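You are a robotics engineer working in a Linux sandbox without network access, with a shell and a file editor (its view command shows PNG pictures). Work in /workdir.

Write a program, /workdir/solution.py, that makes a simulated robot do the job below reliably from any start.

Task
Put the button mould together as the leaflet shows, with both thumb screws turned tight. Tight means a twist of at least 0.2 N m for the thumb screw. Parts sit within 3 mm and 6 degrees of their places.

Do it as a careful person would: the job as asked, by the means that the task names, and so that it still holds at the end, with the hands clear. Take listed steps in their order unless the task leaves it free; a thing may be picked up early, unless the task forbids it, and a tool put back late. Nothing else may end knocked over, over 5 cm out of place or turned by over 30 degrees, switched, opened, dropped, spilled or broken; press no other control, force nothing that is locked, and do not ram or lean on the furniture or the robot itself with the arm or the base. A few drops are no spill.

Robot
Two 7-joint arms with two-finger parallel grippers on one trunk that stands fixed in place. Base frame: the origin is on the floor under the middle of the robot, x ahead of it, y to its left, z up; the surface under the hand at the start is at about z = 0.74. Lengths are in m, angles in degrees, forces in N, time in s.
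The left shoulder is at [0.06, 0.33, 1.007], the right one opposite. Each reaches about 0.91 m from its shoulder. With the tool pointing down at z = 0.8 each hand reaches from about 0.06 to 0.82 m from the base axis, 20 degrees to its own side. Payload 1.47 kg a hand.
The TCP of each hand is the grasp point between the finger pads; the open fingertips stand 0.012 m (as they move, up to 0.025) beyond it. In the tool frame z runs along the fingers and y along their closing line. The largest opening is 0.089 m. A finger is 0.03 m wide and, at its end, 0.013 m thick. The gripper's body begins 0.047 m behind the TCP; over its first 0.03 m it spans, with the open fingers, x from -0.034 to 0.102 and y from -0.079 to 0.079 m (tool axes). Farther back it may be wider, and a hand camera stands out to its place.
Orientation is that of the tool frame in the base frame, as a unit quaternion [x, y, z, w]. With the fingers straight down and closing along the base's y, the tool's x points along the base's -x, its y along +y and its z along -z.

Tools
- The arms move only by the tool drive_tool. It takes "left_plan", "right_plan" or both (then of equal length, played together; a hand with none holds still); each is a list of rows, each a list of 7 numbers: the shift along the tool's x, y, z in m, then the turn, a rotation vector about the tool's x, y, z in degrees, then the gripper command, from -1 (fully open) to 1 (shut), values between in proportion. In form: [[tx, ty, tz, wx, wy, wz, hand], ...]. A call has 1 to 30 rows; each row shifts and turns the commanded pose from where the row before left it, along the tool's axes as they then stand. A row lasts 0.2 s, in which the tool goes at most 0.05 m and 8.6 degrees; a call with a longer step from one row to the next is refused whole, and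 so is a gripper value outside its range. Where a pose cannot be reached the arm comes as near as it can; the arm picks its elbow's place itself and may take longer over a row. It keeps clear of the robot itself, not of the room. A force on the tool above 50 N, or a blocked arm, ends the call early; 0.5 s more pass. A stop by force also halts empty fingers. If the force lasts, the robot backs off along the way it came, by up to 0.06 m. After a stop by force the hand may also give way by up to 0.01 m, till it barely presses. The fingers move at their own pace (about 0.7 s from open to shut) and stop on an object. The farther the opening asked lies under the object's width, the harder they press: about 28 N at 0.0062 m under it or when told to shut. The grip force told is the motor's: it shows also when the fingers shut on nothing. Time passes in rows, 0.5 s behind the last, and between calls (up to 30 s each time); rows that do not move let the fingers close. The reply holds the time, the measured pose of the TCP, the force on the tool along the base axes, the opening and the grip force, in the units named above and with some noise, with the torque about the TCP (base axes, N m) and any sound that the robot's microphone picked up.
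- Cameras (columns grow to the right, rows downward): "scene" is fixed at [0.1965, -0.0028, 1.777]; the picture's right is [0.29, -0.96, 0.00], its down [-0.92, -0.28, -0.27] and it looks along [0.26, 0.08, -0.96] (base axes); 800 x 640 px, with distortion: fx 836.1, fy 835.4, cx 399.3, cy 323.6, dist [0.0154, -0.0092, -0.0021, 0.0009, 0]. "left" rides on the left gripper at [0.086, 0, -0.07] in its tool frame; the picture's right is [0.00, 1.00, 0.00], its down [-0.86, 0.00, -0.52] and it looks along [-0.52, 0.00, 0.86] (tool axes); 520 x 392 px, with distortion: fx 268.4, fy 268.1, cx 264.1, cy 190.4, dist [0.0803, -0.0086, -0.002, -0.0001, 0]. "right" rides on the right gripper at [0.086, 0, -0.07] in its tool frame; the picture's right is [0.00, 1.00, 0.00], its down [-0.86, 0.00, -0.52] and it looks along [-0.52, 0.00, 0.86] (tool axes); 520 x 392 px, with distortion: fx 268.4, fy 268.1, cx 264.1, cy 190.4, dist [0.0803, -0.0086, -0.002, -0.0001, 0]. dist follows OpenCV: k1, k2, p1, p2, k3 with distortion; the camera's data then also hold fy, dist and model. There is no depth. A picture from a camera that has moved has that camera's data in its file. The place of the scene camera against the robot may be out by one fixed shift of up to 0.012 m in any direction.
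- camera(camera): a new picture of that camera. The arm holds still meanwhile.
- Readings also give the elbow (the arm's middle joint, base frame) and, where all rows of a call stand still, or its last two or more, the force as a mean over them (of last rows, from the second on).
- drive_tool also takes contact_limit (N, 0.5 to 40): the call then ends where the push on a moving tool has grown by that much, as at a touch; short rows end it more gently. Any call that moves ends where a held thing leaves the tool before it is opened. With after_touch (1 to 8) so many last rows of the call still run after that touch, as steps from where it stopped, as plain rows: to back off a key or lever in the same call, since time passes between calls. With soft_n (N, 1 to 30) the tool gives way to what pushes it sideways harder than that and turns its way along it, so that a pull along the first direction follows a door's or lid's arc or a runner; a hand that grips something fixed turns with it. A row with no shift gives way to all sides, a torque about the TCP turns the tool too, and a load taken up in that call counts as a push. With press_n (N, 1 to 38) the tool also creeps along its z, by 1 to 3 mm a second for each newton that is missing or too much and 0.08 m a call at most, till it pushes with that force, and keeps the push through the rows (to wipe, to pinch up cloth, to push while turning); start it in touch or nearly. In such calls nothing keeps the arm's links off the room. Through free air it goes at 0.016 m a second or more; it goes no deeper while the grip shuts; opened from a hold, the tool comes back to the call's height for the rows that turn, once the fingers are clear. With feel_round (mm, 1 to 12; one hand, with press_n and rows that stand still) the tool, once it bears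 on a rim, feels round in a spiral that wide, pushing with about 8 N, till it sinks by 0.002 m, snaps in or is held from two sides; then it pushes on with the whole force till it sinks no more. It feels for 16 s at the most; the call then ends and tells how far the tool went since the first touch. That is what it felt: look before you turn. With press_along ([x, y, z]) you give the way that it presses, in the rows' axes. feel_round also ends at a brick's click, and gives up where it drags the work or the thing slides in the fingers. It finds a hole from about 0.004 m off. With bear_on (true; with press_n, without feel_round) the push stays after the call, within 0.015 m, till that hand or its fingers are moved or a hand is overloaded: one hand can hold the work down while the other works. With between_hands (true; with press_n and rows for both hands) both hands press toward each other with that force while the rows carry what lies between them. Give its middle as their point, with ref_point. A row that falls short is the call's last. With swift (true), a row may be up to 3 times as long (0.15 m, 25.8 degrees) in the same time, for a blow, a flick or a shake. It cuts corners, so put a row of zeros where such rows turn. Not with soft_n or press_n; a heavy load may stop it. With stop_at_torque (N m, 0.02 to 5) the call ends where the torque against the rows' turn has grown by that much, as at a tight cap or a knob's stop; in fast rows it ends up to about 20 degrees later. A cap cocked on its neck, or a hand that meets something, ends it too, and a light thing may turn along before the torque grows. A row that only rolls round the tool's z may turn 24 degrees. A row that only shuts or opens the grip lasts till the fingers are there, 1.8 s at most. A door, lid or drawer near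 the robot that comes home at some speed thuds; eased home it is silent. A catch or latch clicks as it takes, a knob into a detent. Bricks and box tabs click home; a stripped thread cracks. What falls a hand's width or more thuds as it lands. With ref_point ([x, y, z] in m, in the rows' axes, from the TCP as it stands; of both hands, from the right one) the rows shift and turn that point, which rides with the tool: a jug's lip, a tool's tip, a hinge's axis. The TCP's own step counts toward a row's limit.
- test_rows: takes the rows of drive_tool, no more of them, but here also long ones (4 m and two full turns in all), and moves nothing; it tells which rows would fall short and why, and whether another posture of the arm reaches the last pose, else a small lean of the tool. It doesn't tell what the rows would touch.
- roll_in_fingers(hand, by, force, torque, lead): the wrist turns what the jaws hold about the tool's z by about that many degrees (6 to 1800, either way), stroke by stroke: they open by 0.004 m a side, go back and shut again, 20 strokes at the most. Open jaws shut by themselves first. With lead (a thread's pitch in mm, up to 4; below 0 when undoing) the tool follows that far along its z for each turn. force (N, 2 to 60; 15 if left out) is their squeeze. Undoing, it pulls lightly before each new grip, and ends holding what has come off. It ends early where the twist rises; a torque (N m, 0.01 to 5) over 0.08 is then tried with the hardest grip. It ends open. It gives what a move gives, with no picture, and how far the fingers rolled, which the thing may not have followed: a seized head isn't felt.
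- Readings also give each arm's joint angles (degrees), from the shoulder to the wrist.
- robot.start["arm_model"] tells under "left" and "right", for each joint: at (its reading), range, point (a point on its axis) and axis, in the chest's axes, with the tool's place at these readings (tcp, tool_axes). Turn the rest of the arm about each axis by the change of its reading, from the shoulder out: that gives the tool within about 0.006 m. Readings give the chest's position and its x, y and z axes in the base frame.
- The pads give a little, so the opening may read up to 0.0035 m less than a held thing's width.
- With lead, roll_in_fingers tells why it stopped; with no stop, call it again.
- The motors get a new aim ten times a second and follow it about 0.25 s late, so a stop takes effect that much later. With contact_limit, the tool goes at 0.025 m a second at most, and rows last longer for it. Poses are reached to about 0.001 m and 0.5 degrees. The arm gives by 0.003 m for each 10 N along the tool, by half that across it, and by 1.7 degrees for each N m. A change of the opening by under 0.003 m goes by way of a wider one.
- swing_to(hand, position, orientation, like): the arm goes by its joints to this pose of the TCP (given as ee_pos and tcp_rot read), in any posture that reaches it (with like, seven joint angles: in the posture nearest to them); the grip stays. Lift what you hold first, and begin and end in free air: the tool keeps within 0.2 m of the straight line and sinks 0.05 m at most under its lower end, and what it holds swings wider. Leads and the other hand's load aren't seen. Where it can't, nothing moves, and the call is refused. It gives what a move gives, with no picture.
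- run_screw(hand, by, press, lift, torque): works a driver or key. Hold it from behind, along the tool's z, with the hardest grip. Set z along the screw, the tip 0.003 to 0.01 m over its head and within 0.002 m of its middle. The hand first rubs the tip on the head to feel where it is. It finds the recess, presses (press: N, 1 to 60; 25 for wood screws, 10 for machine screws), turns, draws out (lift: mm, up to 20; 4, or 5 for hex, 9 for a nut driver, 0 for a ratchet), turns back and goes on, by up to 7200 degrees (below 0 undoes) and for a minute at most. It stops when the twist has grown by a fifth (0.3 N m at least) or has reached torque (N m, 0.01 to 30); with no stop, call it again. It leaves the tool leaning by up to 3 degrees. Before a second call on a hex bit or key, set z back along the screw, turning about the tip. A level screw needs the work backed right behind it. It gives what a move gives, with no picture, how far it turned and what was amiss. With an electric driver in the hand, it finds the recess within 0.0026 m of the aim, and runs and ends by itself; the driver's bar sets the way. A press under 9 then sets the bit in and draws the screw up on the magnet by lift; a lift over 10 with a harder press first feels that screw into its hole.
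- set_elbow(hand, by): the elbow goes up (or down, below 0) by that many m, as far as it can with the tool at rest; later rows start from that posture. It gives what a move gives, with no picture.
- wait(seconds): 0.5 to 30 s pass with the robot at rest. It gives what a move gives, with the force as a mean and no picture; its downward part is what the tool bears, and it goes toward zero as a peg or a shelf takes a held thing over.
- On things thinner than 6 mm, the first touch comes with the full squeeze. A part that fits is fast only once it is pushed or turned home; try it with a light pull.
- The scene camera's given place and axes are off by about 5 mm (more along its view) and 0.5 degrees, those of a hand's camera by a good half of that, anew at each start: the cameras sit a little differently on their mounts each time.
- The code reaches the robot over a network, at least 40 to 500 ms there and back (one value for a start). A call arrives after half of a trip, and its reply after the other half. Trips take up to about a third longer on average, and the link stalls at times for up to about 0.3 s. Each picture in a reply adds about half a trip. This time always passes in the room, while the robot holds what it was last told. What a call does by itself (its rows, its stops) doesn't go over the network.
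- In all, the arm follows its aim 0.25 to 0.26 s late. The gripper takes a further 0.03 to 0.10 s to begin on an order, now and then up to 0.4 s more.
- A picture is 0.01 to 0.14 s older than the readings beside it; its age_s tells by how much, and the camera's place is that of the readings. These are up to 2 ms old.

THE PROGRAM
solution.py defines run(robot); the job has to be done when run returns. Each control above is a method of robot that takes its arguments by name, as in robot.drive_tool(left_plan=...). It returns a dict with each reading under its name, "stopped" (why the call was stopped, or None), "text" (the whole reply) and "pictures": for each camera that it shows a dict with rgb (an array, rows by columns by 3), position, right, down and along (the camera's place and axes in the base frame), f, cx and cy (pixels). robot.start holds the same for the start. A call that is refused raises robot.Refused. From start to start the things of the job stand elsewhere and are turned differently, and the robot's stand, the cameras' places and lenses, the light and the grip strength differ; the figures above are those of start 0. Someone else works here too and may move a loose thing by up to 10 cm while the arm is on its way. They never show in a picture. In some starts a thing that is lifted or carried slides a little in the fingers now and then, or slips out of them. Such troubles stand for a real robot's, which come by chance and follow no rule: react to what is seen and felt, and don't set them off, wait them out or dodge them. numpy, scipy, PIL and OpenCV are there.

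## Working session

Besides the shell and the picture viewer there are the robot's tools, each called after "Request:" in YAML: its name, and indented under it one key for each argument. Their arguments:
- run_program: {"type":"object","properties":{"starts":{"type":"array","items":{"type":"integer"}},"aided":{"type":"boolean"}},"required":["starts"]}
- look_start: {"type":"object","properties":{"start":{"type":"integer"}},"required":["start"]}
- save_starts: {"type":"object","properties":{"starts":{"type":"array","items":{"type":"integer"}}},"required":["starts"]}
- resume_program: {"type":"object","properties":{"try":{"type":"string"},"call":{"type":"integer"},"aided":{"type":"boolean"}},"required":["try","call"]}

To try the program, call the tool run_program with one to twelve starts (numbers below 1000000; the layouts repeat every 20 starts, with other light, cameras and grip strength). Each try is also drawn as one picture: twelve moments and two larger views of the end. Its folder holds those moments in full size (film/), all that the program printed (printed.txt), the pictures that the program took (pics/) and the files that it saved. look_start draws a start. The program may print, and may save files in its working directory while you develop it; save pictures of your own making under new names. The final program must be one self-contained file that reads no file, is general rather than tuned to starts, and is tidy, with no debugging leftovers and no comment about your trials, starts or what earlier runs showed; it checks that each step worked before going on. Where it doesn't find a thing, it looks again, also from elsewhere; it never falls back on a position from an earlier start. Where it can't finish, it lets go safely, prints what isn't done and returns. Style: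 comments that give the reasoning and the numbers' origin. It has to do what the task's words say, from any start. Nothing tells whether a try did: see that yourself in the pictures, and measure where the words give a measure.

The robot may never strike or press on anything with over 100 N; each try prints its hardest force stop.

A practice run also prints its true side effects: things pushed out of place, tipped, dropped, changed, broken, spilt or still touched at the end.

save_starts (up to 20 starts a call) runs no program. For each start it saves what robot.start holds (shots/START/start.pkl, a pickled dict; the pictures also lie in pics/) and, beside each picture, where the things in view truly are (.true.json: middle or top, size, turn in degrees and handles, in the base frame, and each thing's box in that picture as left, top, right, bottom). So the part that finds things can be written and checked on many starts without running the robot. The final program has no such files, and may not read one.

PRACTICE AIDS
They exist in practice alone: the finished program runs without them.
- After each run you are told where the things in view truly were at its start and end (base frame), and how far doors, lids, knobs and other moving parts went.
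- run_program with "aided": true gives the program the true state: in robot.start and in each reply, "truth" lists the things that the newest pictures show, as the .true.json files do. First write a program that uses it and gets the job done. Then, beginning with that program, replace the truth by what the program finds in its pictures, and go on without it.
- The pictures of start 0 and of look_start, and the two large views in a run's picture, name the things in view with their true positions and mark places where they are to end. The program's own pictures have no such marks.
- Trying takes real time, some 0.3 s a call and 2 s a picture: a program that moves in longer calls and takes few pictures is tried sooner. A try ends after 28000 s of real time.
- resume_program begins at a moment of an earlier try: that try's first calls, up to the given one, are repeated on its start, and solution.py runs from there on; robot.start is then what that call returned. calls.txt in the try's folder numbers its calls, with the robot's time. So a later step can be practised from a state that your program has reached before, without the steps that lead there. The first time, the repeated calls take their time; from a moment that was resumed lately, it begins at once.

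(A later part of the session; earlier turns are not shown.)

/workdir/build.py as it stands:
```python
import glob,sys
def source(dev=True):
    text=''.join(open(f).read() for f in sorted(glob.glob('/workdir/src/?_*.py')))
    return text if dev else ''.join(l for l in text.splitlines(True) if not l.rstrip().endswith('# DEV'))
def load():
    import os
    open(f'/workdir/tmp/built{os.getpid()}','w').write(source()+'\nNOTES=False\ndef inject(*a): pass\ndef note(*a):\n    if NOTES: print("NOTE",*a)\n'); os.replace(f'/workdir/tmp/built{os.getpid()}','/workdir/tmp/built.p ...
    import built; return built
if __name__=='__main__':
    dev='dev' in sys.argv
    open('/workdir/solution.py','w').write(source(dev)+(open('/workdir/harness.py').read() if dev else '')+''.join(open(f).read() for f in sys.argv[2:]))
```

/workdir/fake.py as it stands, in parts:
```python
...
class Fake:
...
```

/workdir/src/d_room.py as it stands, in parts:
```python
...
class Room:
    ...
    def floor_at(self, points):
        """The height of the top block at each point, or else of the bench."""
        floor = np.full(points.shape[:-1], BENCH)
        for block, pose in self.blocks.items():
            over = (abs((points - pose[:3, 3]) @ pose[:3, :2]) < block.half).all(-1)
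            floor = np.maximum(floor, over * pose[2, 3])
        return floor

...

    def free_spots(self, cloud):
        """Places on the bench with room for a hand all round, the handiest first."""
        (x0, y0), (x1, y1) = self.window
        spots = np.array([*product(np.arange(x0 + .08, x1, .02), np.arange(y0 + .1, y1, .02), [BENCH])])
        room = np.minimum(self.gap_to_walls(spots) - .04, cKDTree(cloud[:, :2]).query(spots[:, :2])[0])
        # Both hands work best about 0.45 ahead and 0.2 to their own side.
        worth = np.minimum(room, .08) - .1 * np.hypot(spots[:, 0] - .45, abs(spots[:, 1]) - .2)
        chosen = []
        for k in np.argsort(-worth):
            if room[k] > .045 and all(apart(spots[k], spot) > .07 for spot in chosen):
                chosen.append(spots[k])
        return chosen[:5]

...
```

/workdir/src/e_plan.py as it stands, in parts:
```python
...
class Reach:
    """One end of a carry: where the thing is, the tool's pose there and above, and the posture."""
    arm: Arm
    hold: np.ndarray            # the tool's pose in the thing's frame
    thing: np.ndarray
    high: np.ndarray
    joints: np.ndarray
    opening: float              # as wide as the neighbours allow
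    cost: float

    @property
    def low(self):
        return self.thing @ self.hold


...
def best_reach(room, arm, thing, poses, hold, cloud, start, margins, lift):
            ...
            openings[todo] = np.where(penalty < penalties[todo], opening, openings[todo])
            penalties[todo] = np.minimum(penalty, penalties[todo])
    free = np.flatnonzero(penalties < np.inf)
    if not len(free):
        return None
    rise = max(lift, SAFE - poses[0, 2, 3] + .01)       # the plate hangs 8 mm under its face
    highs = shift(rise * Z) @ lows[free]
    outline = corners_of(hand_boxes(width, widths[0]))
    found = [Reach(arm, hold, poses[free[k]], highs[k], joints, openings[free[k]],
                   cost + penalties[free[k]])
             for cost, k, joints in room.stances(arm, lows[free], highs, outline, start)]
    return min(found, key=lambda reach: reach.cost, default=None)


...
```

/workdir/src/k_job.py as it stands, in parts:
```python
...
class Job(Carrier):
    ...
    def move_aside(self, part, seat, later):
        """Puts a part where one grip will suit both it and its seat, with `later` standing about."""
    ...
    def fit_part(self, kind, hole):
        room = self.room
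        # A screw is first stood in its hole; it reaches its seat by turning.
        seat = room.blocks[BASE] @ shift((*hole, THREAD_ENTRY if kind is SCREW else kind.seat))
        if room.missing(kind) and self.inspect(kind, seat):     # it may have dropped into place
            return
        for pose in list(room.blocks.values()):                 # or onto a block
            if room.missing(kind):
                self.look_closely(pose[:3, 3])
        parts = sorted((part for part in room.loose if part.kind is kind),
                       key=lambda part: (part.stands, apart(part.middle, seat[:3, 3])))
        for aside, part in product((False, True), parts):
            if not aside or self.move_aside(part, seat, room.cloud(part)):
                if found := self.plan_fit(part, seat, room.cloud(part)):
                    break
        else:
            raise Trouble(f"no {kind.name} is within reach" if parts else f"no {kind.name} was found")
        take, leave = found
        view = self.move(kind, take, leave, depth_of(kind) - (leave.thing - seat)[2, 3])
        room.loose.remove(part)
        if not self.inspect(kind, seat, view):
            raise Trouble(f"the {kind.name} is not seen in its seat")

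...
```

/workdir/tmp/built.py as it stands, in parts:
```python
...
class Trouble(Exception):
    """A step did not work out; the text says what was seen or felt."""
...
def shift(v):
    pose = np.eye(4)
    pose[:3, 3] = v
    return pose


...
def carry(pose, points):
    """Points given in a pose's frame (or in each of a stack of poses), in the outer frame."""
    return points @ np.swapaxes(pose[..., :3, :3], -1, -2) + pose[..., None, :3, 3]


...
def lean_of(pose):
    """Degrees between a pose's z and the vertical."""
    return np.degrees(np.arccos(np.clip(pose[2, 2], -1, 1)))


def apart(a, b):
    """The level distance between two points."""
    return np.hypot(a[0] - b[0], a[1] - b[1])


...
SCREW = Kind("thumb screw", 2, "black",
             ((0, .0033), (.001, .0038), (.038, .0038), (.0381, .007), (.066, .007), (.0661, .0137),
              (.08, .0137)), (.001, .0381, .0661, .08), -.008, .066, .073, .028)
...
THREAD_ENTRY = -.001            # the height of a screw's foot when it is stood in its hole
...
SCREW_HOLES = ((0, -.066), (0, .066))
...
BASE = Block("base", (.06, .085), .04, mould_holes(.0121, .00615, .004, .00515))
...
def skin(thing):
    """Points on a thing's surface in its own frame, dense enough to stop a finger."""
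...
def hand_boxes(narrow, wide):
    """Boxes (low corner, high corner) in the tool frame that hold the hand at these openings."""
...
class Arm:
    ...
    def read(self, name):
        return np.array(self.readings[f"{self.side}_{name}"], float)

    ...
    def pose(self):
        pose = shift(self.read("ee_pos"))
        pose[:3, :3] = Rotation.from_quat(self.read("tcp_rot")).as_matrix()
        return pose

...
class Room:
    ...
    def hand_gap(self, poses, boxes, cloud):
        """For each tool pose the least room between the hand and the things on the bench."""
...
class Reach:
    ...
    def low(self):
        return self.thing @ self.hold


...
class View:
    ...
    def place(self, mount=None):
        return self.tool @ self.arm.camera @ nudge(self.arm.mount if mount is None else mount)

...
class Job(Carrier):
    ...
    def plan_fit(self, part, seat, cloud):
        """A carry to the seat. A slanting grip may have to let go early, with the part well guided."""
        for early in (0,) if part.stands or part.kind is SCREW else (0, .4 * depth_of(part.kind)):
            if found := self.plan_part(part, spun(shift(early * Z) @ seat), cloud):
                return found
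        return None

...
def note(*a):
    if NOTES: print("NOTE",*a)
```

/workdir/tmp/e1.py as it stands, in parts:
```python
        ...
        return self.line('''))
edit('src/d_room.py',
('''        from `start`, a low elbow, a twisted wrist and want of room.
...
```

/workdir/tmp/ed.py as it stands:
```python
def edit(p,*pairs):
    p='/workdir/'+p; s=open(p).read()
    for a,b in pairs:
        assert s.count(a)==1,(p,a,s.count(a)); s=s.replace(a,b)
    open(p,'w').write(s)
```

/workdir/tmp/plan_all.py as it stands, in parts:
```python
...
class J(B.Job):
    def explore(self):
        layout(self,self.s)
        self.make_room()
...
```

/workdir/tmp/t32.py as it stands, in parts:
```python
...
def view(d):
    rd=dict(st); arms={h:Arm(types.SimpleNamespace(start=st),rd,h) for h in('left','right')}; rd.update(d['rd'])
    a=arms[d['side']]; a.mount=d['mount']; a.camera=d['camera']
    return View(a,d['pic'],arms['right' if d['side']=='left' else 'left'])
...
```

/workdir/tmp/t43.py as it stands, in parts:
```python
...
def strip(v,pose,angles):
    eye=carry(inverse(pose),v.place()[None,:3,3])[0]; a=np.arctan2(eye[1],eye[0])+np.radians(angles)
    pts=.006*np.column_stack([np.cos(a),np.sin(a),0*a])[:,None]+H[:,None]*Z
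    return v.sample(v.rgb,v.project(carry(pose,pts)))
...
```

```bash
cd /workdir; grep -h "While" runs/01[2-9]*/printed.txt runs/020*/printed.txt | sed -E 's/While [^:]*: //; s/[0-9]+/N/g' | sort | uniq -c | sort -rn | head -30; grep -l "not seen where" runs/0*/printed.txt | while read f; do echo $f $(grep -h "not seen where" $f | head -3 | sed 's/While//; s/is not seen where it was.//'); done
```

```text
     16 test drop of the pillar.
     12 the spring is not seen where it was.
     10 test drop of the spring.
     10 test drop of the pin.
      9 no pillar was found.
      9 a swing of the left arm was stopped: stopped (left hand): the held thing left the tool; the commanded pose is now the measured one.
      7 test drop of the plate.
      7 no pillar is within reach.
      6 no spring is within reach.
      5 the fingers met something on their way round the core.
      5 test drop of the screw.
      4 the pillar is not seen where it was.
      4 stopped in row N (right hand): the held thing left the tool; the commanded pose is now the measured one.
      3 test drop of the core.
      3 no locating pin is within reach.
      2 the pillar stopped N mm short of its seat.
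      2 the fingers met something on their way round the thumb screw.
      2 stopped in row N (left hand): the held thing left the tool; the commanded pose is now the measured one.
      2 a swing of the right arm was stopped: stopped (right hand): the held thing left the tool; the commanded pose is now the measured one.
      1 the locating pin is not seen where it was.
      1 the left arm has no free way.
      1 the fingers met something on their way round the pillar.
      1 the core stopped N mm short of its seat.
      1 no thumb screw was found.
      1 neither hand gets near enough for a close look.
runs/013_start10/printed.txt the spring looking again
runs/013_start4/printed.txt the spring looking again
runs/013_start5/printed.txt the spring looking again
runs/013_start8/printed.txt the spring looking again
runs/014_start14/printed.txt fitting spring 1: the spring
runs/014_start17/printed.txt fitting spring 1: the spring
runs/014_start9/printed.txt fitting spring 3: the spring
runs/015_start48/printed.txt fitting spring 2: the spring
runs/018_start23/printed.txt fitting locating pin 1: the locating pin
runs/018_start30/printed.txt fitting spring 2: the spring
runs/018_start47/printed.txt fitting pillar 2: the pillar fitting pillar 2: the pillar fitting pillar 4: the pillar
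runs/019_start102/printed.txt fitting spring 2: the spring
runs/020_start111/printed.txt fitting spring 3: the spring
runs/020_start117/printed.txt fitting spring 1: the spring fitting spring 1: the spring fitting spring 1: the spring
runs/020_start119/printed.txt fitting spring 1: the spring
```

```bash
cd /workdir; python3 - <<'E'
import sys; sys.path.insert(0,'tmp')
from ed import edit
edit('src/d_room.py',('''    def free_spots(self, cloud):
''','''    def hides(self, points, eye):
        """Whether other things hide more than a quarter of a thing's points from an eye."""
        cloud = self.cloud()
        others = cKDTree(cloud[cKDTree(points).query(cloud)[0] > .005])
        rays = np.linspace(points[points[:, 2] > self.floor_at(points) + .003], eye, 70)
        return (others.query(rays)[0] < .003).any(0).mean() > .25

    def free_spots(self, cloud):
'''))
E
grep -n -B12 -A4 "is not seen where it was" src/k_job.py src/j_survey.py; cat harness.py
```

```text
src/k_job.py-22-
src/k_job.py-23-    def check(self, arm, thing, pose, doubt):
src/k_job.py-24-        """A thing's pose as the hand now sees it. It may have been moved since it was found."""
src/k_job.py-25-        view = self.look(arm)
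src/k_job.py-26-        if thing is PLATE:
src/k_job.py-27-            seen, score = fit([view], PLATE, pose, SLIDE_AND_TURN, doubt)
src/k_job.py-28-        else:
src/k_job.py-29-            part = measure(self.room, [view], Part(thing, pose), doubt)
src/k_job.py-30-            seen, score = part.pose, part.score
src/k_job.py-31-        note("check", thing.name, pose[:3, 3] * 1000, (seen - pose)[:3, 3] * 1000, round(score, 2))  # DEV
src/k_job.py-32-        # A lying pillar mirrors what it lies on, and may show little more than a third of its edges.
src/k_job.py-33-        if score < (.45 if lean_of(pose) < 25 else .3) or apart(seen[:3, 3], pose[:3, 3]) > 2.5 * doubt:
src/k_job.py:34:            raise Trouble(f"the {thing.name} is not seen where it was")
src/k_job.py-35-        return seen
src/k_job.py-36-
src/k_job.py-37-    def approach(self, thing, reach, fixed=False):
src/k_job.py-38-        """Brings the open fingers round a thing, looking twice on the way. Gives its pose.


# ================================================================ development only
import pickle, sys, time, traceback
np.set_printoptions(suppress=True, precision=2, linewidth=200)
LOG = []

class Spy:
    def __init__(s, robot): s.r = robot; s.start = robot.start; s.Refused = robot.Refused; s.n = 0; s.f = open('trace.txt', 'w')
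    def __getattr__(s, name):
        def call(**k):
            try: r = getattr(s.r, name)(**k)
            except s.Refused as e:
                print('  REFUSED', name, e, file=s.f, flush=True); raise
            s.n += 1
            LOG.append(dict(name=name, args=k, reply=dict(r), n=s.n))
            if name != 'camera':
                h = k.get('hand') or ('left' if 'left_plan' in k else 'right')
                opts = {a: (np.round(b, 2).tolist() if isinstance(b, list) else b) for a, b in k.items() if not a.endswith('_plan') and a not in ('position', 'orientation', 'hand', 'like', 'press_along')}
                print(f"  #{s.n} {name} {h} t={r['time']}", np.array(r[h + '_ee_pos']) * 1000, 'F', r[h + '_force'], 'o', r[h + '_opening'], opts, '|', r['stopped'] or '', {a: b for a, b in r.items() if 'sound' in a or 'hear' in a or 'first touch' in a or 'rolled' in a} or '', file=s.f, flush=True)
            else: print(f"  #{s.n} camera {k['camera']}", file=s.f, flush=True)
            return r
        return call

def note(*a):
    print('NOTE', *a, file=SPY.f, flush=True)

def inject(*a): pass

_run = run
def run(robot):
    global SPY
    SPY = Spy(robot); t = time.time()
    try: _run(SPY)
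    except Exception: traceback.print_exc(file=sys.stdout)
    pickle.dump([dict(name='start', reply=dict(robot.start), n=0)] + LOG, open('log.pkl', 'wb'))
    print('calls', SPY.n, 'sim', max([e['reply'].get('time', 0) for e in LOG] + [0]), 'real', round(time.time() - t), 'cpu', round(time.process_time()))
```

```bash
cd /workdir; python3 - <<'E'
import sys; sys.path.insert(0,'tmp')
from ed import edit
edit('src/k_job.py',('''        if score < (.45 if lean_of(pose) < 25 else .3) or apart(seen[:3, 3], pose[:3, 3]) > 2.5 * doubt:
            raise Trouble(f"the {thing.name} is not seen where it was")
        return seen
''','''        if score > (.45 if lean_of(pose) < 25 else .3) and apart(seen[:3, 3], pose[:3, 3]) < 2.5 * doubt:
            return seen
        if self.room.hides(carry(pose, skin(thing)), view.place()[:3, 3]):      # the fingers will tell
            note("hidden", thing.name)  # DEV
            return pose
        raise Trouble(f"the {thing.name} is not seen where it was")
'''))
E
python3 build.py dev
```

```text
(no output)
```

Request:
run_program:
  starts: [106,117]
  aided: true

```text
start 106: the program ran to its end; ended at 1043 s after 477 calls; force stops 0; side effects: none; picture: runs/021_start106/film.png
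truly, at the start (base frame, m): guide pillar middle [0.322, 0.33, 0.778], turned 90.0 degrees; copper core middle [0.237, 0.178, 0.773], turned 116.0 degrees; die spring middle [0.433, 0.169, 0.751], turned 15.0 degrees; guide pillar middle [0.322, 0.283, 0.778], turned 90.0 degrees; copper core middle [0.487, 0.108, 0.773], turned -77.0 degrees; die spring middle [0.519, 0.155, 0.751], turned 85.0 degrees; guide pillar middle [0.322, 0.236, 0.778], turned 90.0 degrees; copper core middle [0.565, 0.226, 0.773], turned -36.0 degrees; die spring middle [0.25, 0.108, 0.751], turned -33.0 degrees; guide pillar middle [0.322, 0.189, 0.778], turned 90.0 degrees; copper core middle [0.225, 0.264, 0.773], turned -106.0 degrees; die spring middle [0.304, 0.126, 0.751], turned 160.0 degrees; brass locating pin middle [0.518, -0.055, 0.771], turned 70.0 degrees; stripper plate middle [0.318, -0.304, 0.777], turned -115.0 degrees; thumb screw middle [0.555, 0.304, 0.75], turned -171.0 degrees; thumb screw middle [0.243, -0.124, 0.75], turned -164.0 degrees
truly, at the end (base frame, m): guide pillar middle [0.3, -0.076, 0.798], turned 30.0 degrees; copper core middle [0.364, -0.041, 0.793], turned 101.0 degrees; die spring middle [0.301, 0.056, 0.791], turned -45.0 degrees; guide pillar middle [0.3, 0.056, 0.798], turned 104.0 degrees; copper core middle [0.364, 0.021, 0.793], turned -92.0 degrees; die spring middle [0.3, -0.076, 0.791], turned 40.0 degrees; guide pillar middle [0.38, -0.076, 0.798], turned 59.0 degrees; copper core middle [0.316, -0.041, 0.793], turned -110.0 degrees; guide pillar middle [0.38, 0.056, 0.798], turned 14.0 degrees; copper core middle [0.316, 0.021, 0.793], turned -61.0 degrees; die spring middle [0.38, 0.056, 0.791], turned 144.0 degrees; brass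 locating pin middle [0.296, -0.01, 0.791], turned 105.0 degrees; stripper plate middle [0.34, -0.009, 0.824], turned -90.0 degrees; thumb screw middle [0.34, 0.056, 0.812], turned 35.0 degrees; thumb screw middle [0.34, -0.076, 0.812], turned 10.0 degrees; empty jug shell middle [0.473, -0.602, 0.84], turned -70.0 degrees
While fitting thumb screw 1: the fingers met something on their way round the thumb screw.
The mould is assembled and both screws are tight.
calls 477 sim 1043.2 real 985 cpu 108

start 117: the program ran to its end; ended at 1291 s after 489 calls; force stops 0; side effects: none; picture: runs/021_start117/film.png
truly, at the start (base frame, m): guide pillar middle [0.368, 0.364, 0.778], turned 77.0 degrees; copper core middle [0.645, 0.393, 0.773], turned -98.0 degrees; die spring middle [0.255, 0.408, 0.751], turned -107.0 degrees; guide pillar middle [0.357, 0.318, 0.778], turned 77.0 degrees; copper core middle [0.567, 0.308, 0.773], turned 171.0 degrees; die spring middle [0.412, 0.424, 0.751], turned -94.0 degrees; guide pillar middle [0.346, 0.272, 0.778], turned 77.0 degrees; copper core middle [0.461, 0.147, 0.773], turned -163.0 degrees; die spring middle [0.489, 0.309, 0.751], turned 15.0 degrees; guide pillar middle [0.336, 0.227, 0.778], turned 77.0 degrees; copper core middle [0.484, 0.223, 0.773], turned 91.0 degrees; die spring middle [0.245, 0.081, 0.751], turned 161.0 degrees; brass locating pin middle [0.487, -0.045, 0.771], turned 85.0 degrees; stripper plate middle [0.427, -0.277, 0.777], turned -56.0 degrees; thumb screw middle [0.26, 0.247, 0.75], turned -9.0 degrees; thumb screw middle [0.259, 0.144, 0.75], turned -88.0 degrees
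truly, at the end (base frame, m): guide pillar middle [0.3, -0.076, 0.798], turned 0.0 degrees; copper core middle [0.316, -0.041, 0.793], turned -169.0 degrees; guide pillar middle [0.3, 0.056, 0.798], turned 31.0 degrees; copper core middle [0.316, 0.021, 0.793], turned 125.0 degrees; die spring middle [0.3, -0.076, 0.791], turned -155.0 degrees; guide pillar middle [0.38, -0.076, 0.798], turned 49.0 degrees; copper core middle [0.364, 0.021, 0.793], turned -172.0 degrees; guide pillar middle [0.38, 0.056, 0.798], turned 0.0 degrees; copper core middle [0.364, -0.041, 0.793], turned 60.0 degrees; brass locating pin middle [0.296, -0.01, 0.791], turned 120.0 degrees; stripper plate middle [0.34, -0.01, 0.824], turned -90.0 degrees; thumb screw middle [0.34, -0.076, 0.812], turned 76.0 degrees; thumb screw middle [0.34, 0.056, 0.812], turned 7.0 degrees; empty jug shell middle [0.473, -0.602, 0.84], turned -70.0 degrees; parts block middle [0.379, 0.289, 0.749], turned -103.0 degrees; tip cushion middle [0.3, -0.585, 0.747], turned 90.0 degrees
While fitting core 1: the core stopped 20 mm short of its seat.
The mould is assembled and both screws are tight.
calls 489 sim 1290.8 real 1193 cpu 121
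```

```bash
cd /workdir; cat tmp/pics.py; n=$(grep -n "check thumb screw" runs/021_start106/trace.txt | head -1 | cut -d: -f1); sed -n "$((n-6)),$((n+14))p" runs/021_start106/trace.txt | cut -c1-330; echo; grep -n "hidden" runs/021_start117/trace.txt;  n=$(grep -n "check core" runs/021_start117/trace.txt | head -1 | cut -d: -f1); sed -n "$((n-4)),$((n+32))p" runs/021_start117/trace.txt | cut -c1-330
```

```text
"""pics.py out run:n run:n ... -> montage of logged pictures"""
import sys,pickle,cv2,numpy as np
out=sys.argv[1]; ims=[]; cache={}
cols=3
for a in sys.argv[2:]:
    run,ns=a.split(':'); 
    if run not in cache: cache[run]={e['n']:e for e in pickle.load(open(f'/workdir/runs/{run}/log.pkl','rb'))}
    for n in ns.split(','):
        e=cache[run][int(n)]; im=np.ascontiguousarray(e['reply']['pictures'][e['args']['camera']]['rgb'][...,::-1]); im=cv2.resize(im,(520,392))
        cv2.putText(im,f'{run} #{n}',(4,16),0,.5,(0,255,255),1); ims.append(im)
while len(ims)%cols: ims.append(0*ims[0])
cv2.imwrite(out,np.vstack([np.hstack(ims[i:i+cols]) for i in range(0,len(ims),cols)]))
  #335 drive_tool right t=498.9 [340.9  -9.9 944.4] F [-0.3, 0.1, -0.6] o 0.016 {} |  
NOTE seat stripper plate 1 [-0.11  0.93  0.73] 0.1 0.76
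NOTE plan thumb screw right [(27, 3.8, 36), (54, 0.8, 36)]
  #336 drive_tool right t=502.0 [341.4  -9.7 944.6] F [0.1, 0.7, -0.2] o 0.0361 {} |  
  #337 swing_to right t=504.8 [231.7 -85.6 903.4] F [-0.1, -0.2, -0.2] o 0.0361 {} |  
  #338 camera right
NOTE check thumb screw [ 253.63 -160.71  743.76] [ 0.27 -2.15  0.  ] 0.87
  #339 drive_tool right t=506.5 [232.1 -89.8 805.1] F [0.2, -0.5, 0.7] o 0.0361 {} |  
  #340 camera right
NOTE check thumb screw [ 253.9  -162.87  743.76] [ 0.09 -0.47  0.  ] 0.69
  #341 drive_tool right t=508.4 [232.8 -88.2 792. ] F [-0.4, -0.3, 0.1] o 0.0356 {'contact_limit': 8} | stopped in row 3 (right hand): the force on the tool changed by as much as was asked; the commanded pose now lies on the row's line, as far along as the tool got 
NOTE TROUBLE the fingers met something on their way round the thumb screw
  #342 drive_tool right t=509.2 [232.8 -88.1 792.1] F [-0.6, -0.4, 0.6] o 0.0358 {} |  
  #343 drive_tool right t=511.5 [232.3 -87.1 906.2] F [0.2, 0.7, 0.0] o 0.0358 {} |  
  #344 drive_tool right t=512.7 [232.3 -87.2 906.4] F [0.3, -0.2, 0.0] o 0.0882 {} |  
  #345 drive_tool left t=514.1 [ 300.6  300.5 1081.9] F [-0.6, 0.3, 0.7] o 0.0883 {} |  
  #346 swing_to right t=516.7 [ 244.9 -231.2 1066.6] F [0.3, 1.1, 1.1] o 0.089 {} |  
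  #347 camera right
  #348 swing_to right t=518.8 [ 495.7 -231.1 1066.5] F [0.7, -0.6, 0.3] o 0.0886 {} |  
  #349 camera right
  #350 swing_to right t=520.8 [ 329.9 -421.1 1078.3] F [0.0, -0.1, -0.2] o 0.0886 {} |  

NOTE plan core left [(0, 0.2, 49), (0, 0.1, 35)]
  #41 drive_tool left t=94.7 [ 491.5  330.  1064.8] F [0.4, 0.2, -0.3] o 0.0487 {} |  
  #42 swing_to left t=96.8 [461.6 147.6 928.4] F [0.7, -0.2, -0.2] o 0.0487 {} |  
  #43 camera left
NOTE check core [461.39 147.53 740.  ] [-0.68 -0.39  0.  ] 0.9
  #44 drive_tool left t=99.2 [461.5 146.9 839.4] F [0.0, -0.6, 0.6] o 0.0487 {} |  
  #45 camera left
NOTE check core [460.71 147.14 740.  ] [-0.12  0.36  0.  ] 0.96
  #46 drive_tool left t=101.8 [459.6 148.4 792.7] F [-0.2, 0.3, 0.5] o 0.0487 {'contact_limit': 8} |  
  #47 drive_tool left t=103.1 [459.  148.2 792.9] F [0.7, -2.0, 0.6] o 0.027 {} |  
NOTE hold core [[-0.99999, 0.0, -0.00489, 0.00172], [0.0, 1.0, 0.0, 0.0], [0.00489, 0.0, -0.99999, 0.0529], [0.0, 0.0, 0.0, 1.0]]
  #48 camera left
  #49 drive_tool left t=104.3 [460.7 149.  804. ] F [-0.4, 1.0, -3.2] o 0.027 {} |  
  #50 drive_tool left t=105.9 [462.6 147.6 926.8] F [0.0, 0.2, -2.9] o 0.027 {} |  
  #51 camera left
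  #52 swing_to left t=108.1 [364.4  21.4 928.1] F [0.6, -0.5, -3.1] o 0.027 {} |  
  #53 drive_tool left t=109.9 [364.4  21.  872.7] F [-0.1, -0.2, -3.1] o 0.027 {} |  
  #54 camera left
  #55 drive_tool left t=112.8 [360.4  22.8 832.2] F [0.2, 1.4, -1.5] o 0.027 {'contact_limit': 5} | stopped in row 6 (left hand): the force on the tool changed by as much as was asked; the commanded pose now lies on the row's line, as far along as the tool got 
NOTE left over [-2.18  0.61 19.3 ]
  #56 drive_tool left t=130.0 [358.9  22.3 832.3] F [-0.3, -1.6, 1.7] o 0.027 {'press_n': 3, 'feel_round': 3} |  {'the left tool went since the first touch': [-0.002, 0.0, 0.0002]}
NOTE left over [-3.68  0.11 19.4 ]
  #57 drive_tool left t=131.0 [361.   22.3 871.5] F [-1.2, -0.4, -1.6] o 0.027 {} |  
  #58 camera left
  #59 drive_tool left t=133.8 [362.7  22.2 831.5] F [0.1, 0.4, -1.8] o 0.027 {'contact_limit': 5} | stopped in row 6 (left hand): the force on the tool changed by as much as was asked; the commanded pose now lies on the row's line, as far along as the tool got 
NOTE left over [ 0.12  0.01 18.6 ]
  #60 drive_tool left t=151.0 [363.2  27.  832.5] F [-1.0, -0.6, 2.7] o 0.027 {'press_n': 3, 'feel_round': 6} |  {'the left tool went since the first touch': [0.0005, 0.005, 0.0008]}
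NOTE left over [ 0.62  4.81 19.6 ]
  #61 drive_tool left t=152.6 [362.8  27.5 928.8] F [0.5, 0.7, -3.6] o 0.027 {} |  
  #62 swing_to left t=154.6 [460.8 146.9 929.1] F [0.1, -1.8, -3.1] o 0.027 {} |  
  #63 drive_tool left t=156.7 [460.6 149.4 831.2] F [0.5, -0.7, -3.3] o 0.027 {} |  
  #64 camera left
  #65 drive_tool left t=159.4 [458.9 148.1 793.6] F [0.6, 0.6, -2.3] o 0.027 {'contact_limit': 5} | stopped in row 5 (left hand): the force on the tool changed by as much as was asked; the commanded pose now lies on the row's line, as far along as the tool got 
NOTE left over [-0.1 -0.1  0.7]
  #66 drive_tool left t=160.6 [459.1 148.1 793.7] F [0.0, -0.2, 0.2] o 0.0492 {} |  
  #67 drive_tool left t=161.8 [458.2 147.5 813.5] F [-0.3, 0.5, -0.6] o 0.0492 {} |  
  #68 camera left
```

```bash
cd /workdir; python3 - <<'E'
import pickle,numpy as np
np.set_printoptions(suppress=True,precision=1,linewidth=200)
from scipy.spatial.transform import Rotation as R
L={e['n']:e for e in pickle.load(open('runs/021_start117/log.pkl','rb'))}
for n in range(42,68):
    e=L[n]; r=e['reply']
    if e['name']=='camera': continue
    rot=R.from_quat(r['left_tcp_rot']).as_matrix()
    print(n,e['name'][:5],r['time'],np.array(r['left_ee_pos'])*1000,np.array(r['left_joint angles']),'lean',(rot[:2,2]*57.3),'T',r['left_ft_torque'])
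print(L[56]['reply']['text'][:900])
print(L[53]['reply']['text'][:400])
E
python3 tmp/pics.py tmp/m.png 021_start106:338,340 021_start117:48,54,58,68
```

```text
42 swing 96.8 [461.6 147.6 928.4] [ 18.2  -2.9   6.  126.9   0.8  56.   -6.3] lean [-0.1 -0.3] T [0.02, 0.01, 0.0]
44 drive 99.2 [461.5 146.9 839.4] [ 18.3   5.8   6.3 133.1  -1.5  41.2  -4.3] lean [0.2 0.3] T [-0.01, 0.0, 0.02]
46 drive 101.8 [459.6 148.4 792.7] [ 23.9  11.6   0.7 135.1  -0.8  33.3  -4.8] lean [0.1 0.3] T [0.01, -0.02, -0.02]
47 drive 103.1 [459.  148.2 792.9] [ 23.6  11.4   0.9 135.5   0.   32.8  -5.6] lean [ 0.2 -0.3] T [-0.07, -0.02, 0.04]
49 drive 104.3 [460.7 149.  804. ] [ 23.4  10.1   0.8 134.7  -0.1  35.2  -5.7] lean [-0.  -0.1] T [0.0, 0.02, 0.0]
50 drive 105.9 [462.6 147.6 926.8] [ 23.   -2.6   1.3 126.8   0.2  55.9  -5.8] lean [-0.1 -0.1] T [-0.02, 0.03, -0.02]
52 swing 108.1 [364.4  21.4 928.1] [ 43.9  -4.3   1.4 128.4   0.2  55.9   0.5] lean [ 0. -0.] T [0.0, -0.01, -0.03]
53 drive 109.9 [364.4  21.  872.7] [ 43.6   0.6   1.8 133.    0.   46.2   0.2] lean [ 0.2 -0.2] T [-0.01, -0.01, 0.03]
55 drive 112.8 [360.4  22.8 832.2] [ 43.4   4.7   2.2 136.   -0.2  39.2   0.6] lean [ 0.2 -0.2] T [-0.05, 0.01, 0.01]
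56 drive 130.0 [358.9  22.3 832.3] [ 42.6   4.2   3.1 136.6  -0.1  38.5  -0.4] lean [ 0.2 -0.6] T [-0.11, 0.02, 0.0]
57 drive 131.0 [361.   22.3 871.5] [ 42.4   0.4   3.3 133.4  -0.1  46.5   1.4] lean [-0.2  0.2] T [-0.01, 0.02, -0.04]
59 drive 133.8 [362.7  22.2 831.5] [ 42.1   5.1   3.5 135.6  -1.1  39.1   1.6] lean [0.4 0.2] T [0.03, -0.01, -0.01]
60 drive 151.0 [363.2  27.  832.5] [ 41.2   4.3   3.9 136.5  -1.   38.8   1.1] lean [ 0.5 -0.1] T [-0.02, 0.06, 0.0]
61 drive 152.6 [362.8  27.5 928.8] [ 40.6  -5.6   4.4 129.8   0.1  55.4   0.2] lean [ 0.6 -0. ] T [0.03, 0.01, 0.01]
62 swing 154.6 [460.8 146.9 929.1] [ 30.   -3.   -5.4 126.9  -0.4  56.1  -5.3] lean [ 0. -0.] T [0.02, 0.03, -0.03]
63 drive 156.7 [460.6 149.4 831.2] [ 29.2   6.2  -5.  134.4   1.2  39.   -6.4] lean [ 0.4 -0.4] T [0.02, -0.01, 0.01]
65 drive 159.4 [458.9 148.1 793.6] [ 23.7  11.3   0.7 135.6   0.2  32.9  -5.9] lean [ 0.2 -0.3] T [-0.01, 0.03, -0.01]
66 drive 160.6 [459.1 148.1 793.7] [ 23.7  11.3   0.7 135.6   0.1  32.8  -5.9] lean [ 0.2 -0.4] T [0.02, -0.01, 0.0]
67 drive 161.8 [458.2 147.5 813.5] [ 23.7   8.4   0.8 135.2   0.2  36.   -5.8] lean [ 0.2 -0.4] T [-0.02, -0.02, 0.0]
time: 130.0
left_ee_pos: [0.3589, 0.0223, 0.8323]
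left_tcp_rot: [0.92, -0.392, 0.004, 0.004]
left_force: [-0.3, -1.6, 1.7]
left_mean force: [0.32, -0.21, 0.46]
left_ft_torque: [-0.11, 0.02, 0.0]
left_opening: 0.027
left_gripper_force: 20.7
left_joint angles: [42.6, 4.2, 3.1, 136.6, -0.1, 38.5, -0.4]
left_elbow: [0.1113, 0.2782, 1.2949]
right_ee_pos: [0.3302, -0.4206, 1.0798]
right_tcp_rot: [1.0, -0.003, 0.004, 0.0]
right_force: [1.0, 0.3, -0.5]
right_mean force: [-0.05, 0.0, 0.0]
right_ft_torque: [0.01, 0.02, -0.01]
right_opening: 0.0887
right_gripper_force: 0.1
right_joint angles: [-17.5, -38.1, -0.7, 131.7, -0.4, 86.0, -17.7]
right_elbow: [-0.0724, -0.2922, 1.2704]
left joints allow a turn about the tool's z of: [170.0, -170.0]
the left tool went since the first touch: [-0.002, 0.0, 0.0002]
chest position: [-0.0, 0.0001, 1.007]
chest axes: [[1.0, 0.0, 0.0], [0.0, 1.0, 0.0], [0.0, 0.0, 
time: 109.9
left_ee_pos: [0.3644, 0.021, 0.8727]
left_tcp_rot: [0.923, -0.384, 0.002, 0.001]
left_force: [-0.1, -0.2, -3.1]
left_ft_torque: [-0.01, -0.01, 0.03]
left_opening: 0.027
left_gripper_force: 20.7
left_joint angles: [43.6, 0.6, 1.8, 133.0, 0.0, 46.2, 0.2]
left_elbow: [0.0983, 0.2906, 1.296]
right_ee_pos: [0.3302, -0.4205, 1.0798]
right_tcp_rot: [1.0, -0.003, 0.004, 0.0]
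right_force: [0.3,
```

View /workdir/tmp/m.png

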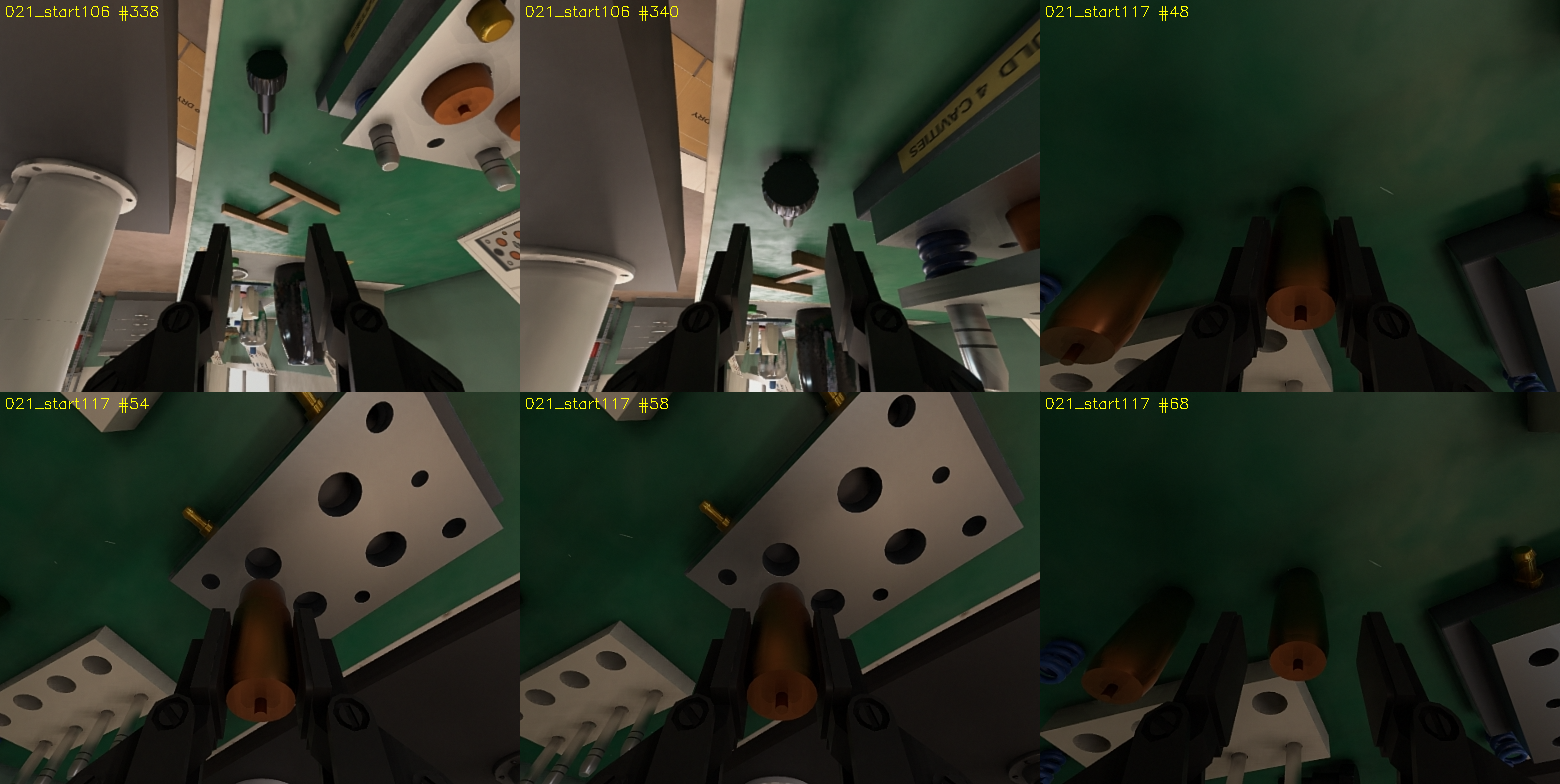

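```bash
cd /workdir; python3 - <<'E'
import glob,re,numpy as np
rows=[]
for f in sorted(glob.glob('runs/01[4-8]*/trace.txt')+glob.glob('runs/021*/trace.txt')):
    L=open(f).read().splitlines(); first=True; name=None; felt=[]
    for i,l in enumerate(L):
        if l.startswith('NOTE hold'): name=l.split('[')[0][10:].strip(); first=True
        if l.startswith('NOTE left over') and first and name:
            v=np.array(l.split('[')[1].strip(']').split(),float); first=False
            nxt=L[i+1] if i+1<len(L) else ''
            v2=np.array(L[i+2].split('[')[1].strip(']').split(),float) if 'feel_round' in nxt and 'left over' in L[i+2] else None
            rows.append((f.split('/')[1],name,v,v2))
print(len(rows))
import collections
for name in sorted({r[1] for r in rows}):
    R=[r for r in rows if r[1]==name]; lat=np.array([np.hypot(*r[2][:2]) for r in R]); fr=[r for r in R if r[3] is not None]
    print(name,len(R),'lat p50/90/99',np.percentile(lat,[50,90,99]).round(2),'felt',len(fr),'felt&still short',sum(r[3][2]>15 for r in fr))
for r in rows:
    if r[3] is not None and r[3][2]>15: print(r)
E
n=$(grep -n "check thumb screw" runs/021_start106/trace.txt | sed -n 3p | cut -d: -f1); sed -n "$((n-5)),$((n+9))p" runs/021_start106/trace.txt | cut -c1-230
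```

```text
622
core 189 lat p50/90/99 [0.55 1.11 2.03] felt 54 felt&still short 2
locating pin 38 lat p50/90/99 [0.89 1.63 2.12] felt 8 felt&still short 0
pillar 150 lat p50/90/99 [0.71 1.47 2.45] felt 43 felt&still short 8
spring 134 lat p50/90/99 [0.9  1.44 1.79] felt 2 felt&still short 0
stripper plate 32 lat p50/90/99 [0.74 1.24 1.57] felt 3 felt&still short 0
thumb screw 79 lat p50/90/99 [0.42 1.37 2.22] felt 13 felt&still short 0
('014_start12', 'pillar', array([-0.1, -0.9, 24.6]), array([ 1.6, -0.3, 23.6]))
('014_start19', 'core', array([ 0.12, -0.45, 14.1 ]), array([ 0.62, -0.05, 17.1 ]))
('014_start19', 'pillar', array([ 0.59,  0.14, 27.3 ]), array([-1.41,  1.34, 24.6 ]))
('015_start44', 'pillar', array([ 0.42, -0.95, 29.1 ]), array([ 0.52,  2.05, 26.7 ]))
('015_start47', 'pillar', array([ 0.44, -0.62, 26.7 ]), array([-1.26, -0.22, 25.3 ]))
('015_start48', 'pillar', array([ 0.12, -0.62, 43.2 ]), array([ 0.82,  0.48, 23.3 ]))
('018_start23', 'pillar', array([ 1.02e+00, -4.00e-02,  4.74e+01]), array([ 3.32,  1.96, 28.5 ]))
('018_start25', 'pillar', array([ 7.80e-01, -2.00e-02,  2.17e+01]), array([-1.52, -0.82, 20.3 ]))
('018_start47', 'pillar', array([-0.05,  0.07, 24.1 ]), array([-2.65,  2.27, 22.8 ]))
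('021_start117', 'core', array([-2.18,  0.61, 19.3 ]), array([-3.68,  0.11, 19.4 ]))
  #368 drive_tool left t=565.1 [ 300.   300.7 1082.3] F [0.3, -0.8, -0.1] o 0.0495 {} |  
  #369 swing_to right t=567.3 [ 329.5 -421.7 1078.9] F [0.5, 0.6, 0.7] o 0.0886 {} |  
  #370 swing_to left t=570.0 [ 450.4  120.3 1081.7] F [0.1, 0.6, 0.5] o 0.0495 {} |  
  #371 swing_to left t=572.6 [547.7 340.9 903. ] F [-0.2, 0.0, -0.3] o 0.0495 {} |  
  #372 camera left
NOTE check thumb screw [561.42 265.47 743.76] [-0.83 -0.44  0.  ] 0.97
  #373 drive_tool left t=574.5 [546.5 340.9 804.3] F [1.0, -0.5, 1.2] o 0.0495 {} |  
  #374 camera left
NOTE check thumb screw [560.59 265.02 743.76] [0.31 0.39 0.  ] 0.9
  #375 drive_tool left t=576.8 [548.6 340.2 769.3] F [0.7, -0.2, -1.0] o 0.0495 {'contact_limit': 8} |  
  #376 drive_tool left t=578.0 [548.5 340.4 769.3] F [0.7, -0.6, 0.2] o 0.0277 {} |  
NOTE hold thumb screw [[-0.40846, 0.0, 0.91278, -0.014], [0.0, 1.0, 0.0, 0.0], [-0.91278, 0.0, -0.40846, 0.07894], [0.0, 0.0, 0.0, 1.0]]
  #377 camera left
  #378 drive_tool left t=579.3 [548.1 340.8 779. ] F [0.1, 0.1, -1.1] o 0.0277 {} |  
  #379 drive_tool left t=580.9 [547.4 340.9 902.5] F [0.5, -0.3, -1.7] o 0.0277 {} |  
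```

```bash
cd /workdir; grep -n -A12 "plan thumb screw" runs/021_start106/trace.txt | tail -42 | cut -c1-200 | grep -v camera; grep -n "def clear_the_way" -A12 src/k_job.py
```

```text
478-  #368 drive_tool left t=565.1 [ 300.   300.7 1082.3] F [0.3, -0.8, -0.1] o 0.0495 {} |  
479-  #369 swing_to right t=567.3 [ 329.5 -421.7 1078.9] F [0.5, 0.6, 0.7] o 0.0886 {} |  
480-  #370 swing_to left t=570.0 [ 450.4  120.3 1081.7] F [0.1, 0.6, 0.5] o 0.0495 {} |  
481-  #371 swing_to left t=572.6 [547.7 340.9 903. ] F [-0.2, 0.0, -0.3] o 0.0495 {} |  
483-NOTE check thumb screw [561.42 265.47 743.76] [-0.83 -0.44  0.  ] 0.97
484-  #373 drive_tool left t=574.5 [546.5 340.9 804.3] F [1.0, -0.5, 1.2] o 0.0495 {} |  
486-NOTE check thumb screw [560.59 265.02 743.76] [0.31 0.39 0.  ] 0.9
487-  #375 drive_tool left t=576.8 [548.6 340.2 769.3] F [0.7, -0.2, -1.0] o 0.0495 {'contact_limit': 8} |  
488-  #376 drive_tool left t=578.0 [548.5 340.4 769.3] F [0.7, -0.6, 0.2] o 0.0277 {} |  
489-NOTE hold thumb screw [[-0.40846, 0.0, 0.91278, -0.014], [0.0, 1.0, 0.0, 0.0], [-0.91278, 0.0, -0.40846, 0.07894], [0.0, 0.0, 0.0, 1.0]]
--
515:NOTE plan thumb screw right [(0, 2.9, 22), (0, 1.5, 19)]
516:NOTE plan thumb screw right [(0, 2.9, 22), (0, 0.9, 22)]
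517:NOTE plan thumb screw right [(15, 0.6, 50), (66, 0.6, 36)]
518-  #398 drive_tool right t=619.4 [ 329.7 -421.1 1078.6] F [0.3, 0.2, 0.8] o 0.0224 {} |  
519-  #399 swing_to left t=622.9 [ 300.   300.8 1081.7] F [-0.3, 0.0, -0.2] o 0.0889 {} |  
520-  #400 swing_to right t=625.0 [ 240.6 -120.2  898.1] F [-0.5, -0.8, 0.1] o 0.0224 {} |  
522-NOTE check thumb screw [ 253.55 -162.17  743.76] [-0.13 -0.45  0.  ] 0.93
523-  #402 drive_tool right t=626.8 [ 241.  -119.8  801.1] F [0.6, 1.3, 0.1] o 0.0224 {} |  
525-NOTE check thumb screw [ 253.43 -162.63  743.76] [ 0.6  -0.28  0.  ] 0.65
526-  #404 drive_tool right t=629.3 [ 241.  -121.3  767.8] F [-0.2, -0.2, 0.3] o 0.0224 {'contact_limit': 8} |  
527-  #405 drive_tool right t=630.3 [ 240.8 -121.5  767.8] F [-0.3, -0.5, 0.6] o 0.0145 {} |  
528-NOTE hold thumb screw [[0.158, 0.0, 0.98744, -0.01734], [0.0, -1.0, -0.0, -0.0], [0.98744, 0.0, -0.158, 0.04654], [0.0, 0.0, 0.0, 1.0]]
--
542:NOTE plan thumb screw right [(15, 0.6, 50), (66, 0.8, 36)]
543-  #418 drive_tool right t=647.3 [ 439.1 -191.6  899.8] F [-0.7, -0.5, -0.4] o 0.0499 {} |  
544-  #419 swing_to right t=648.7 [ 405.1 -191.8  902.9] F [-0.2, 0.4, -0.1] o 0.0499 {} |  
546-NOTE check thumb screw [ 481.9  -192.47  743.76] [-0.2  -1.53  0.  ] 0.79
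547-  #421 drive_tool right t=650.5 [ 405.1 -192.2  804. ] F [-0.6, -0.8, 0.3] o 0.0499 {} |  
549-NOTE check thumb screw [ 481.71 -194.    743.76] [0.52 0.62 0.  ] 0.73
550-  #423 drive_tool right t=652.8 [ 404.9 -192.5  770.2] F [-0.4, -0.2, 0.5] o 0.0499 {'contact_limit': 8} |  
551-  #424 drive_tool right t=654.1 [ 404.8 -192.5  770.3] F [0.4, 0.0, -0.4] o 0.028 {} |  
552-NOTE hold thumb screw [[0.40905, 0.0, 0.91251, -0.01478], [0.0, -1.0, -0.0, 0.0], [0.91251, 0.0, -0.40905, 0.08051], [0.0, 0.0, 0.0, 1.0]]
554-  #426 drive_tool right t=655.3 [ 404.  -192.6  780.2] F [1.0, 0.2, 0.0] o 0.028 {} |  
213:    def clear_the_way(self):
214-        """Moves aside a screw that the finished mould would shut in."""
215-        room = self.room
216-        seat = room.blocks[BASE] @ shift((*SCREW_HOLES[0], THREAD_ENTRY))
217-        for screw in [part for part in room.loose if part.kind is SCREW]:
218-            later = room.cloud(screw, finished=True)
219-            if not self.plan_fit(screw, seat, later):
220-                self.move_aside(screw, seat, later)
221-
222-    def fit_part(self, kind, hole):
223-        room = self.room
224-        # A screw is first stood in its hole; it reaches its seat by turning.
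225-        seat = room.blocks[BASE] @ shift((*hole, THREAD_ENTRY if kind is SCREW else kind.seat))
```

```bash
cd /workdir; cat > tmp/t51.py <<'E'
import sys; sys.path.insert(0,'/workdir'); sys.path.insert(0,'/workdir/tmp')
from plan_all import *
for s in range(20):
    job=J(fake.Fake(B,s)); job.s=s; job.explore(); room=job.room
    seat = room.blocks[BASE] @ shift((*SCREW_HOLES[0], THREAD_ENTRY)); out=[]
    for screw in [p for p in room.loose if p.kind is SCREW]:
        later=room.cloud(screw,finished=True); f=job.plan_fit(screw,seat,later)
        if f:
            g=[1000*room.hand_gap(r.low[None],hand_boxes(SCREW.width,r.opening),later)[0] for r in f]
            out.append(f'{f[0].cost:.1f} gap {g[0]:.1f} open {f[0].opening*1000:.0f} | leave {f[1].cost:.1f} gap {g[1]:.1f}')
        else: out.append('none')
    print(s,'   ##   '.join(out),flush=True)
E
export OMP_NUM_THREADS=1 OPENBLAS_NUM_THREADS=1; python3 tmp/t51.py
```

```text
0 1.3 gap 6.6 open 50 | leave 0.8 gap 9.2   ##   1.1 gap 6.6 open 50 | leave 0.6 gap 13.0
1 1.1 gap 6.6 open 50 | leave 0.7 gap 7.1   ##   1.1 gap 6.6 open 50 | leave 0.5 gap 9.2
2 0.4 gap 6.6 open 50 | leave 0.8 gap 9.6   ##   none
3 1.1 gap 6.6 open 50 | leave 0.8 gap 13.0   ##   1.3 gap 6.6 open 50 | leave 0.7 gap 9.2
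4 1.1 gap 6.6 open 50 | leave 0.4 gap 9.2   ##   0.3 gap 6.6 open 50 | leave 0.9 gap 6.7
5 1.1 gap 6.6 open 50 | leave 0.8 gap 13.0   ##   1.9 gap 6.6 open 50 | leave 0.5 gap 12.9
6 2.5 gap 6.6 open 50 | leave 1.0 gap 9.5   ##   none
7 1.1 gap 5.6 open 50 | leave 0.6 gap 9.2   ##   1.2 gap 6.6 open 50 | leave 0.6 gap 13.0
8 2.1 gap 5.8 open 36 | leave 0.6 gap 9.2   ##   1.1 gap 6.1 open 42 | leave 0.6 gap 12.2
9 none   ##   none
10 1.2 gap 6.6 open 50 | leave 0.7 gap 9.2   ##   1.5 gap 6.6 open 42 | leave 0.5 gap 9.2
11 1.2 gap 6.6 open 50 | leave 0.9 gap 9.5   ##   0.5 gap 6.6 open 50 | leave 0.7 gap 15.0
12 none   ##   0.8 gap 6.6 open 50 | leave 0.9 gap 9.5
13 1.0 gap 6.6 open 50 | leave 1.0 gap 9.2   ##   1.7 gap 5.3 open 50 | leave 0.8 gap 13.0
14 none   ##   none
15 1.2 gap 6.6 open 50 | leave 0.6 gap 9.2   ##   none
16 1.1 gap 6.6 open 50 | leave 0.8 gap 15.6   ##   none
17 1.0 gap 6.6 open 50 | leave 0.8 gap 9.2   ##   1.5 gap 6.6 open 50 | leave 0.7 gap 17.2
18 3.0 gap 3.3 open 36 | leave 1.0 gap 9.2   ##   none
19 0.6 gap 6.6 open 50 | leave 0.8 gap 12.2   ##   1.2 gap 6.6 open 50 | leave 0.8 gap 9.2
```

```bash
cd /workdir; python3 - <<'E'
import sys; sys.path.insert(0,'tmp')
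from ed import edit
edit('src/e_plan.py',('''    opening: float              # as wide as the neighbours allow
    cost: float
''','''    opening: float              # as wide as the neighbours allow
    crowding: float             # the share of the cost that comes from want of room round the hand
    cost: float
'''),('''joints, openings[free[k]],
                   cost + penalties[free[k]])''','''joints, openings[free[k]],
                   penalties[free[k]], cost + penalties[free[k]])'''))
edit('src/k_job.py',('''            if not self.plan_fit(screw, seat, later):
                self.move_aside(screw, seat, later)
''','''            found = self.plan_fit(screw, seat, later)
            if not found or found[0].crowding > 1.5:    # that is, 3 mm of room or less
                self.move_aside(screw, seat, later)
'''),('''        for aside, part in product((False, True), parts):
''','''        # If the direct way has failed three times, the part is first moved into the open.
        for aside, part in product((self.failures == 3, self.failures != 3), parts):
'''))
E
grep -H "left the tool" runs/0*/printed.txt | sed -E 's/printed.txt//; s/: the held thing.*//' | cut -c1-150; for r in 013 014 015; do grep -L "assembled and both" runs/${r}*/printed.txt; done
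```

```text
runs/014_start1/:While fitting core 4: a swing of the left arm was stopped: stopped (left hand)
runs/014_start19/:While fitting locating pin 1: stopped in row 6 (right hand)
runs/015_start41/:While fitting core 1: a swing of the left arm was stopped: stopped (left hand)
runs/015_start44/:While fitting pillar 2: a swing of the left arm was stopped: stopped (left hand)
runs/015_start48/:While fitting spring 2: a swing of the left arm was stopped: stopped (left hand)
runs/015_start48/:While fitting spring 2: a swing of the left arm was stopped: stopped (left hand)
runs/016_start4/:trouble core stopped in row 5 (left hand)
runs/018_start23/:While fitting locating pin 1: a swing of the right arm was stopped: stopped (right hand)
runs/018_start30/:While fitting spring 2: a swing of the left arm was stopped: stopped (left hand)
runs/018_start40/:While fitting core 1: a swing of the left arm was stopped: stopped (left hand)
runs/018_start40/:While fitting spring 2: a swing of the left arm was stopped: stopped (left hand)
runs/018_start47/:While fitting pillar 4: a swing of the right arm was stopped: stopped (right hand)
runs/019_start101/:While fitting thumb screw 2: stopped in row 4 (right hand)
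runs/019_start102/:While fitting pillar 1: stopped in row 2 (left hand)
runs/019_start103/:While fitting core 4: stopped in row 5 (left hand)
runs/019_start103/:While fitting pillar 2: a swing of the left arm was stopped: stopped (left hand)
runs/020_start119/:While freeing the screws: stopped in row 5 (right hand)
runs/020_start119/:While fitting spring 2: stopped in row 1 (right hand)
runs/013_start1/printed.txt
runs/013_start11/printed.txt
runs/013_start17/printed.txt
runs/013_start8/printed.txt
runs/015_start40/printed.txt
runs/015_start44/printed.txt
runs/015_start50/printed.txt
```

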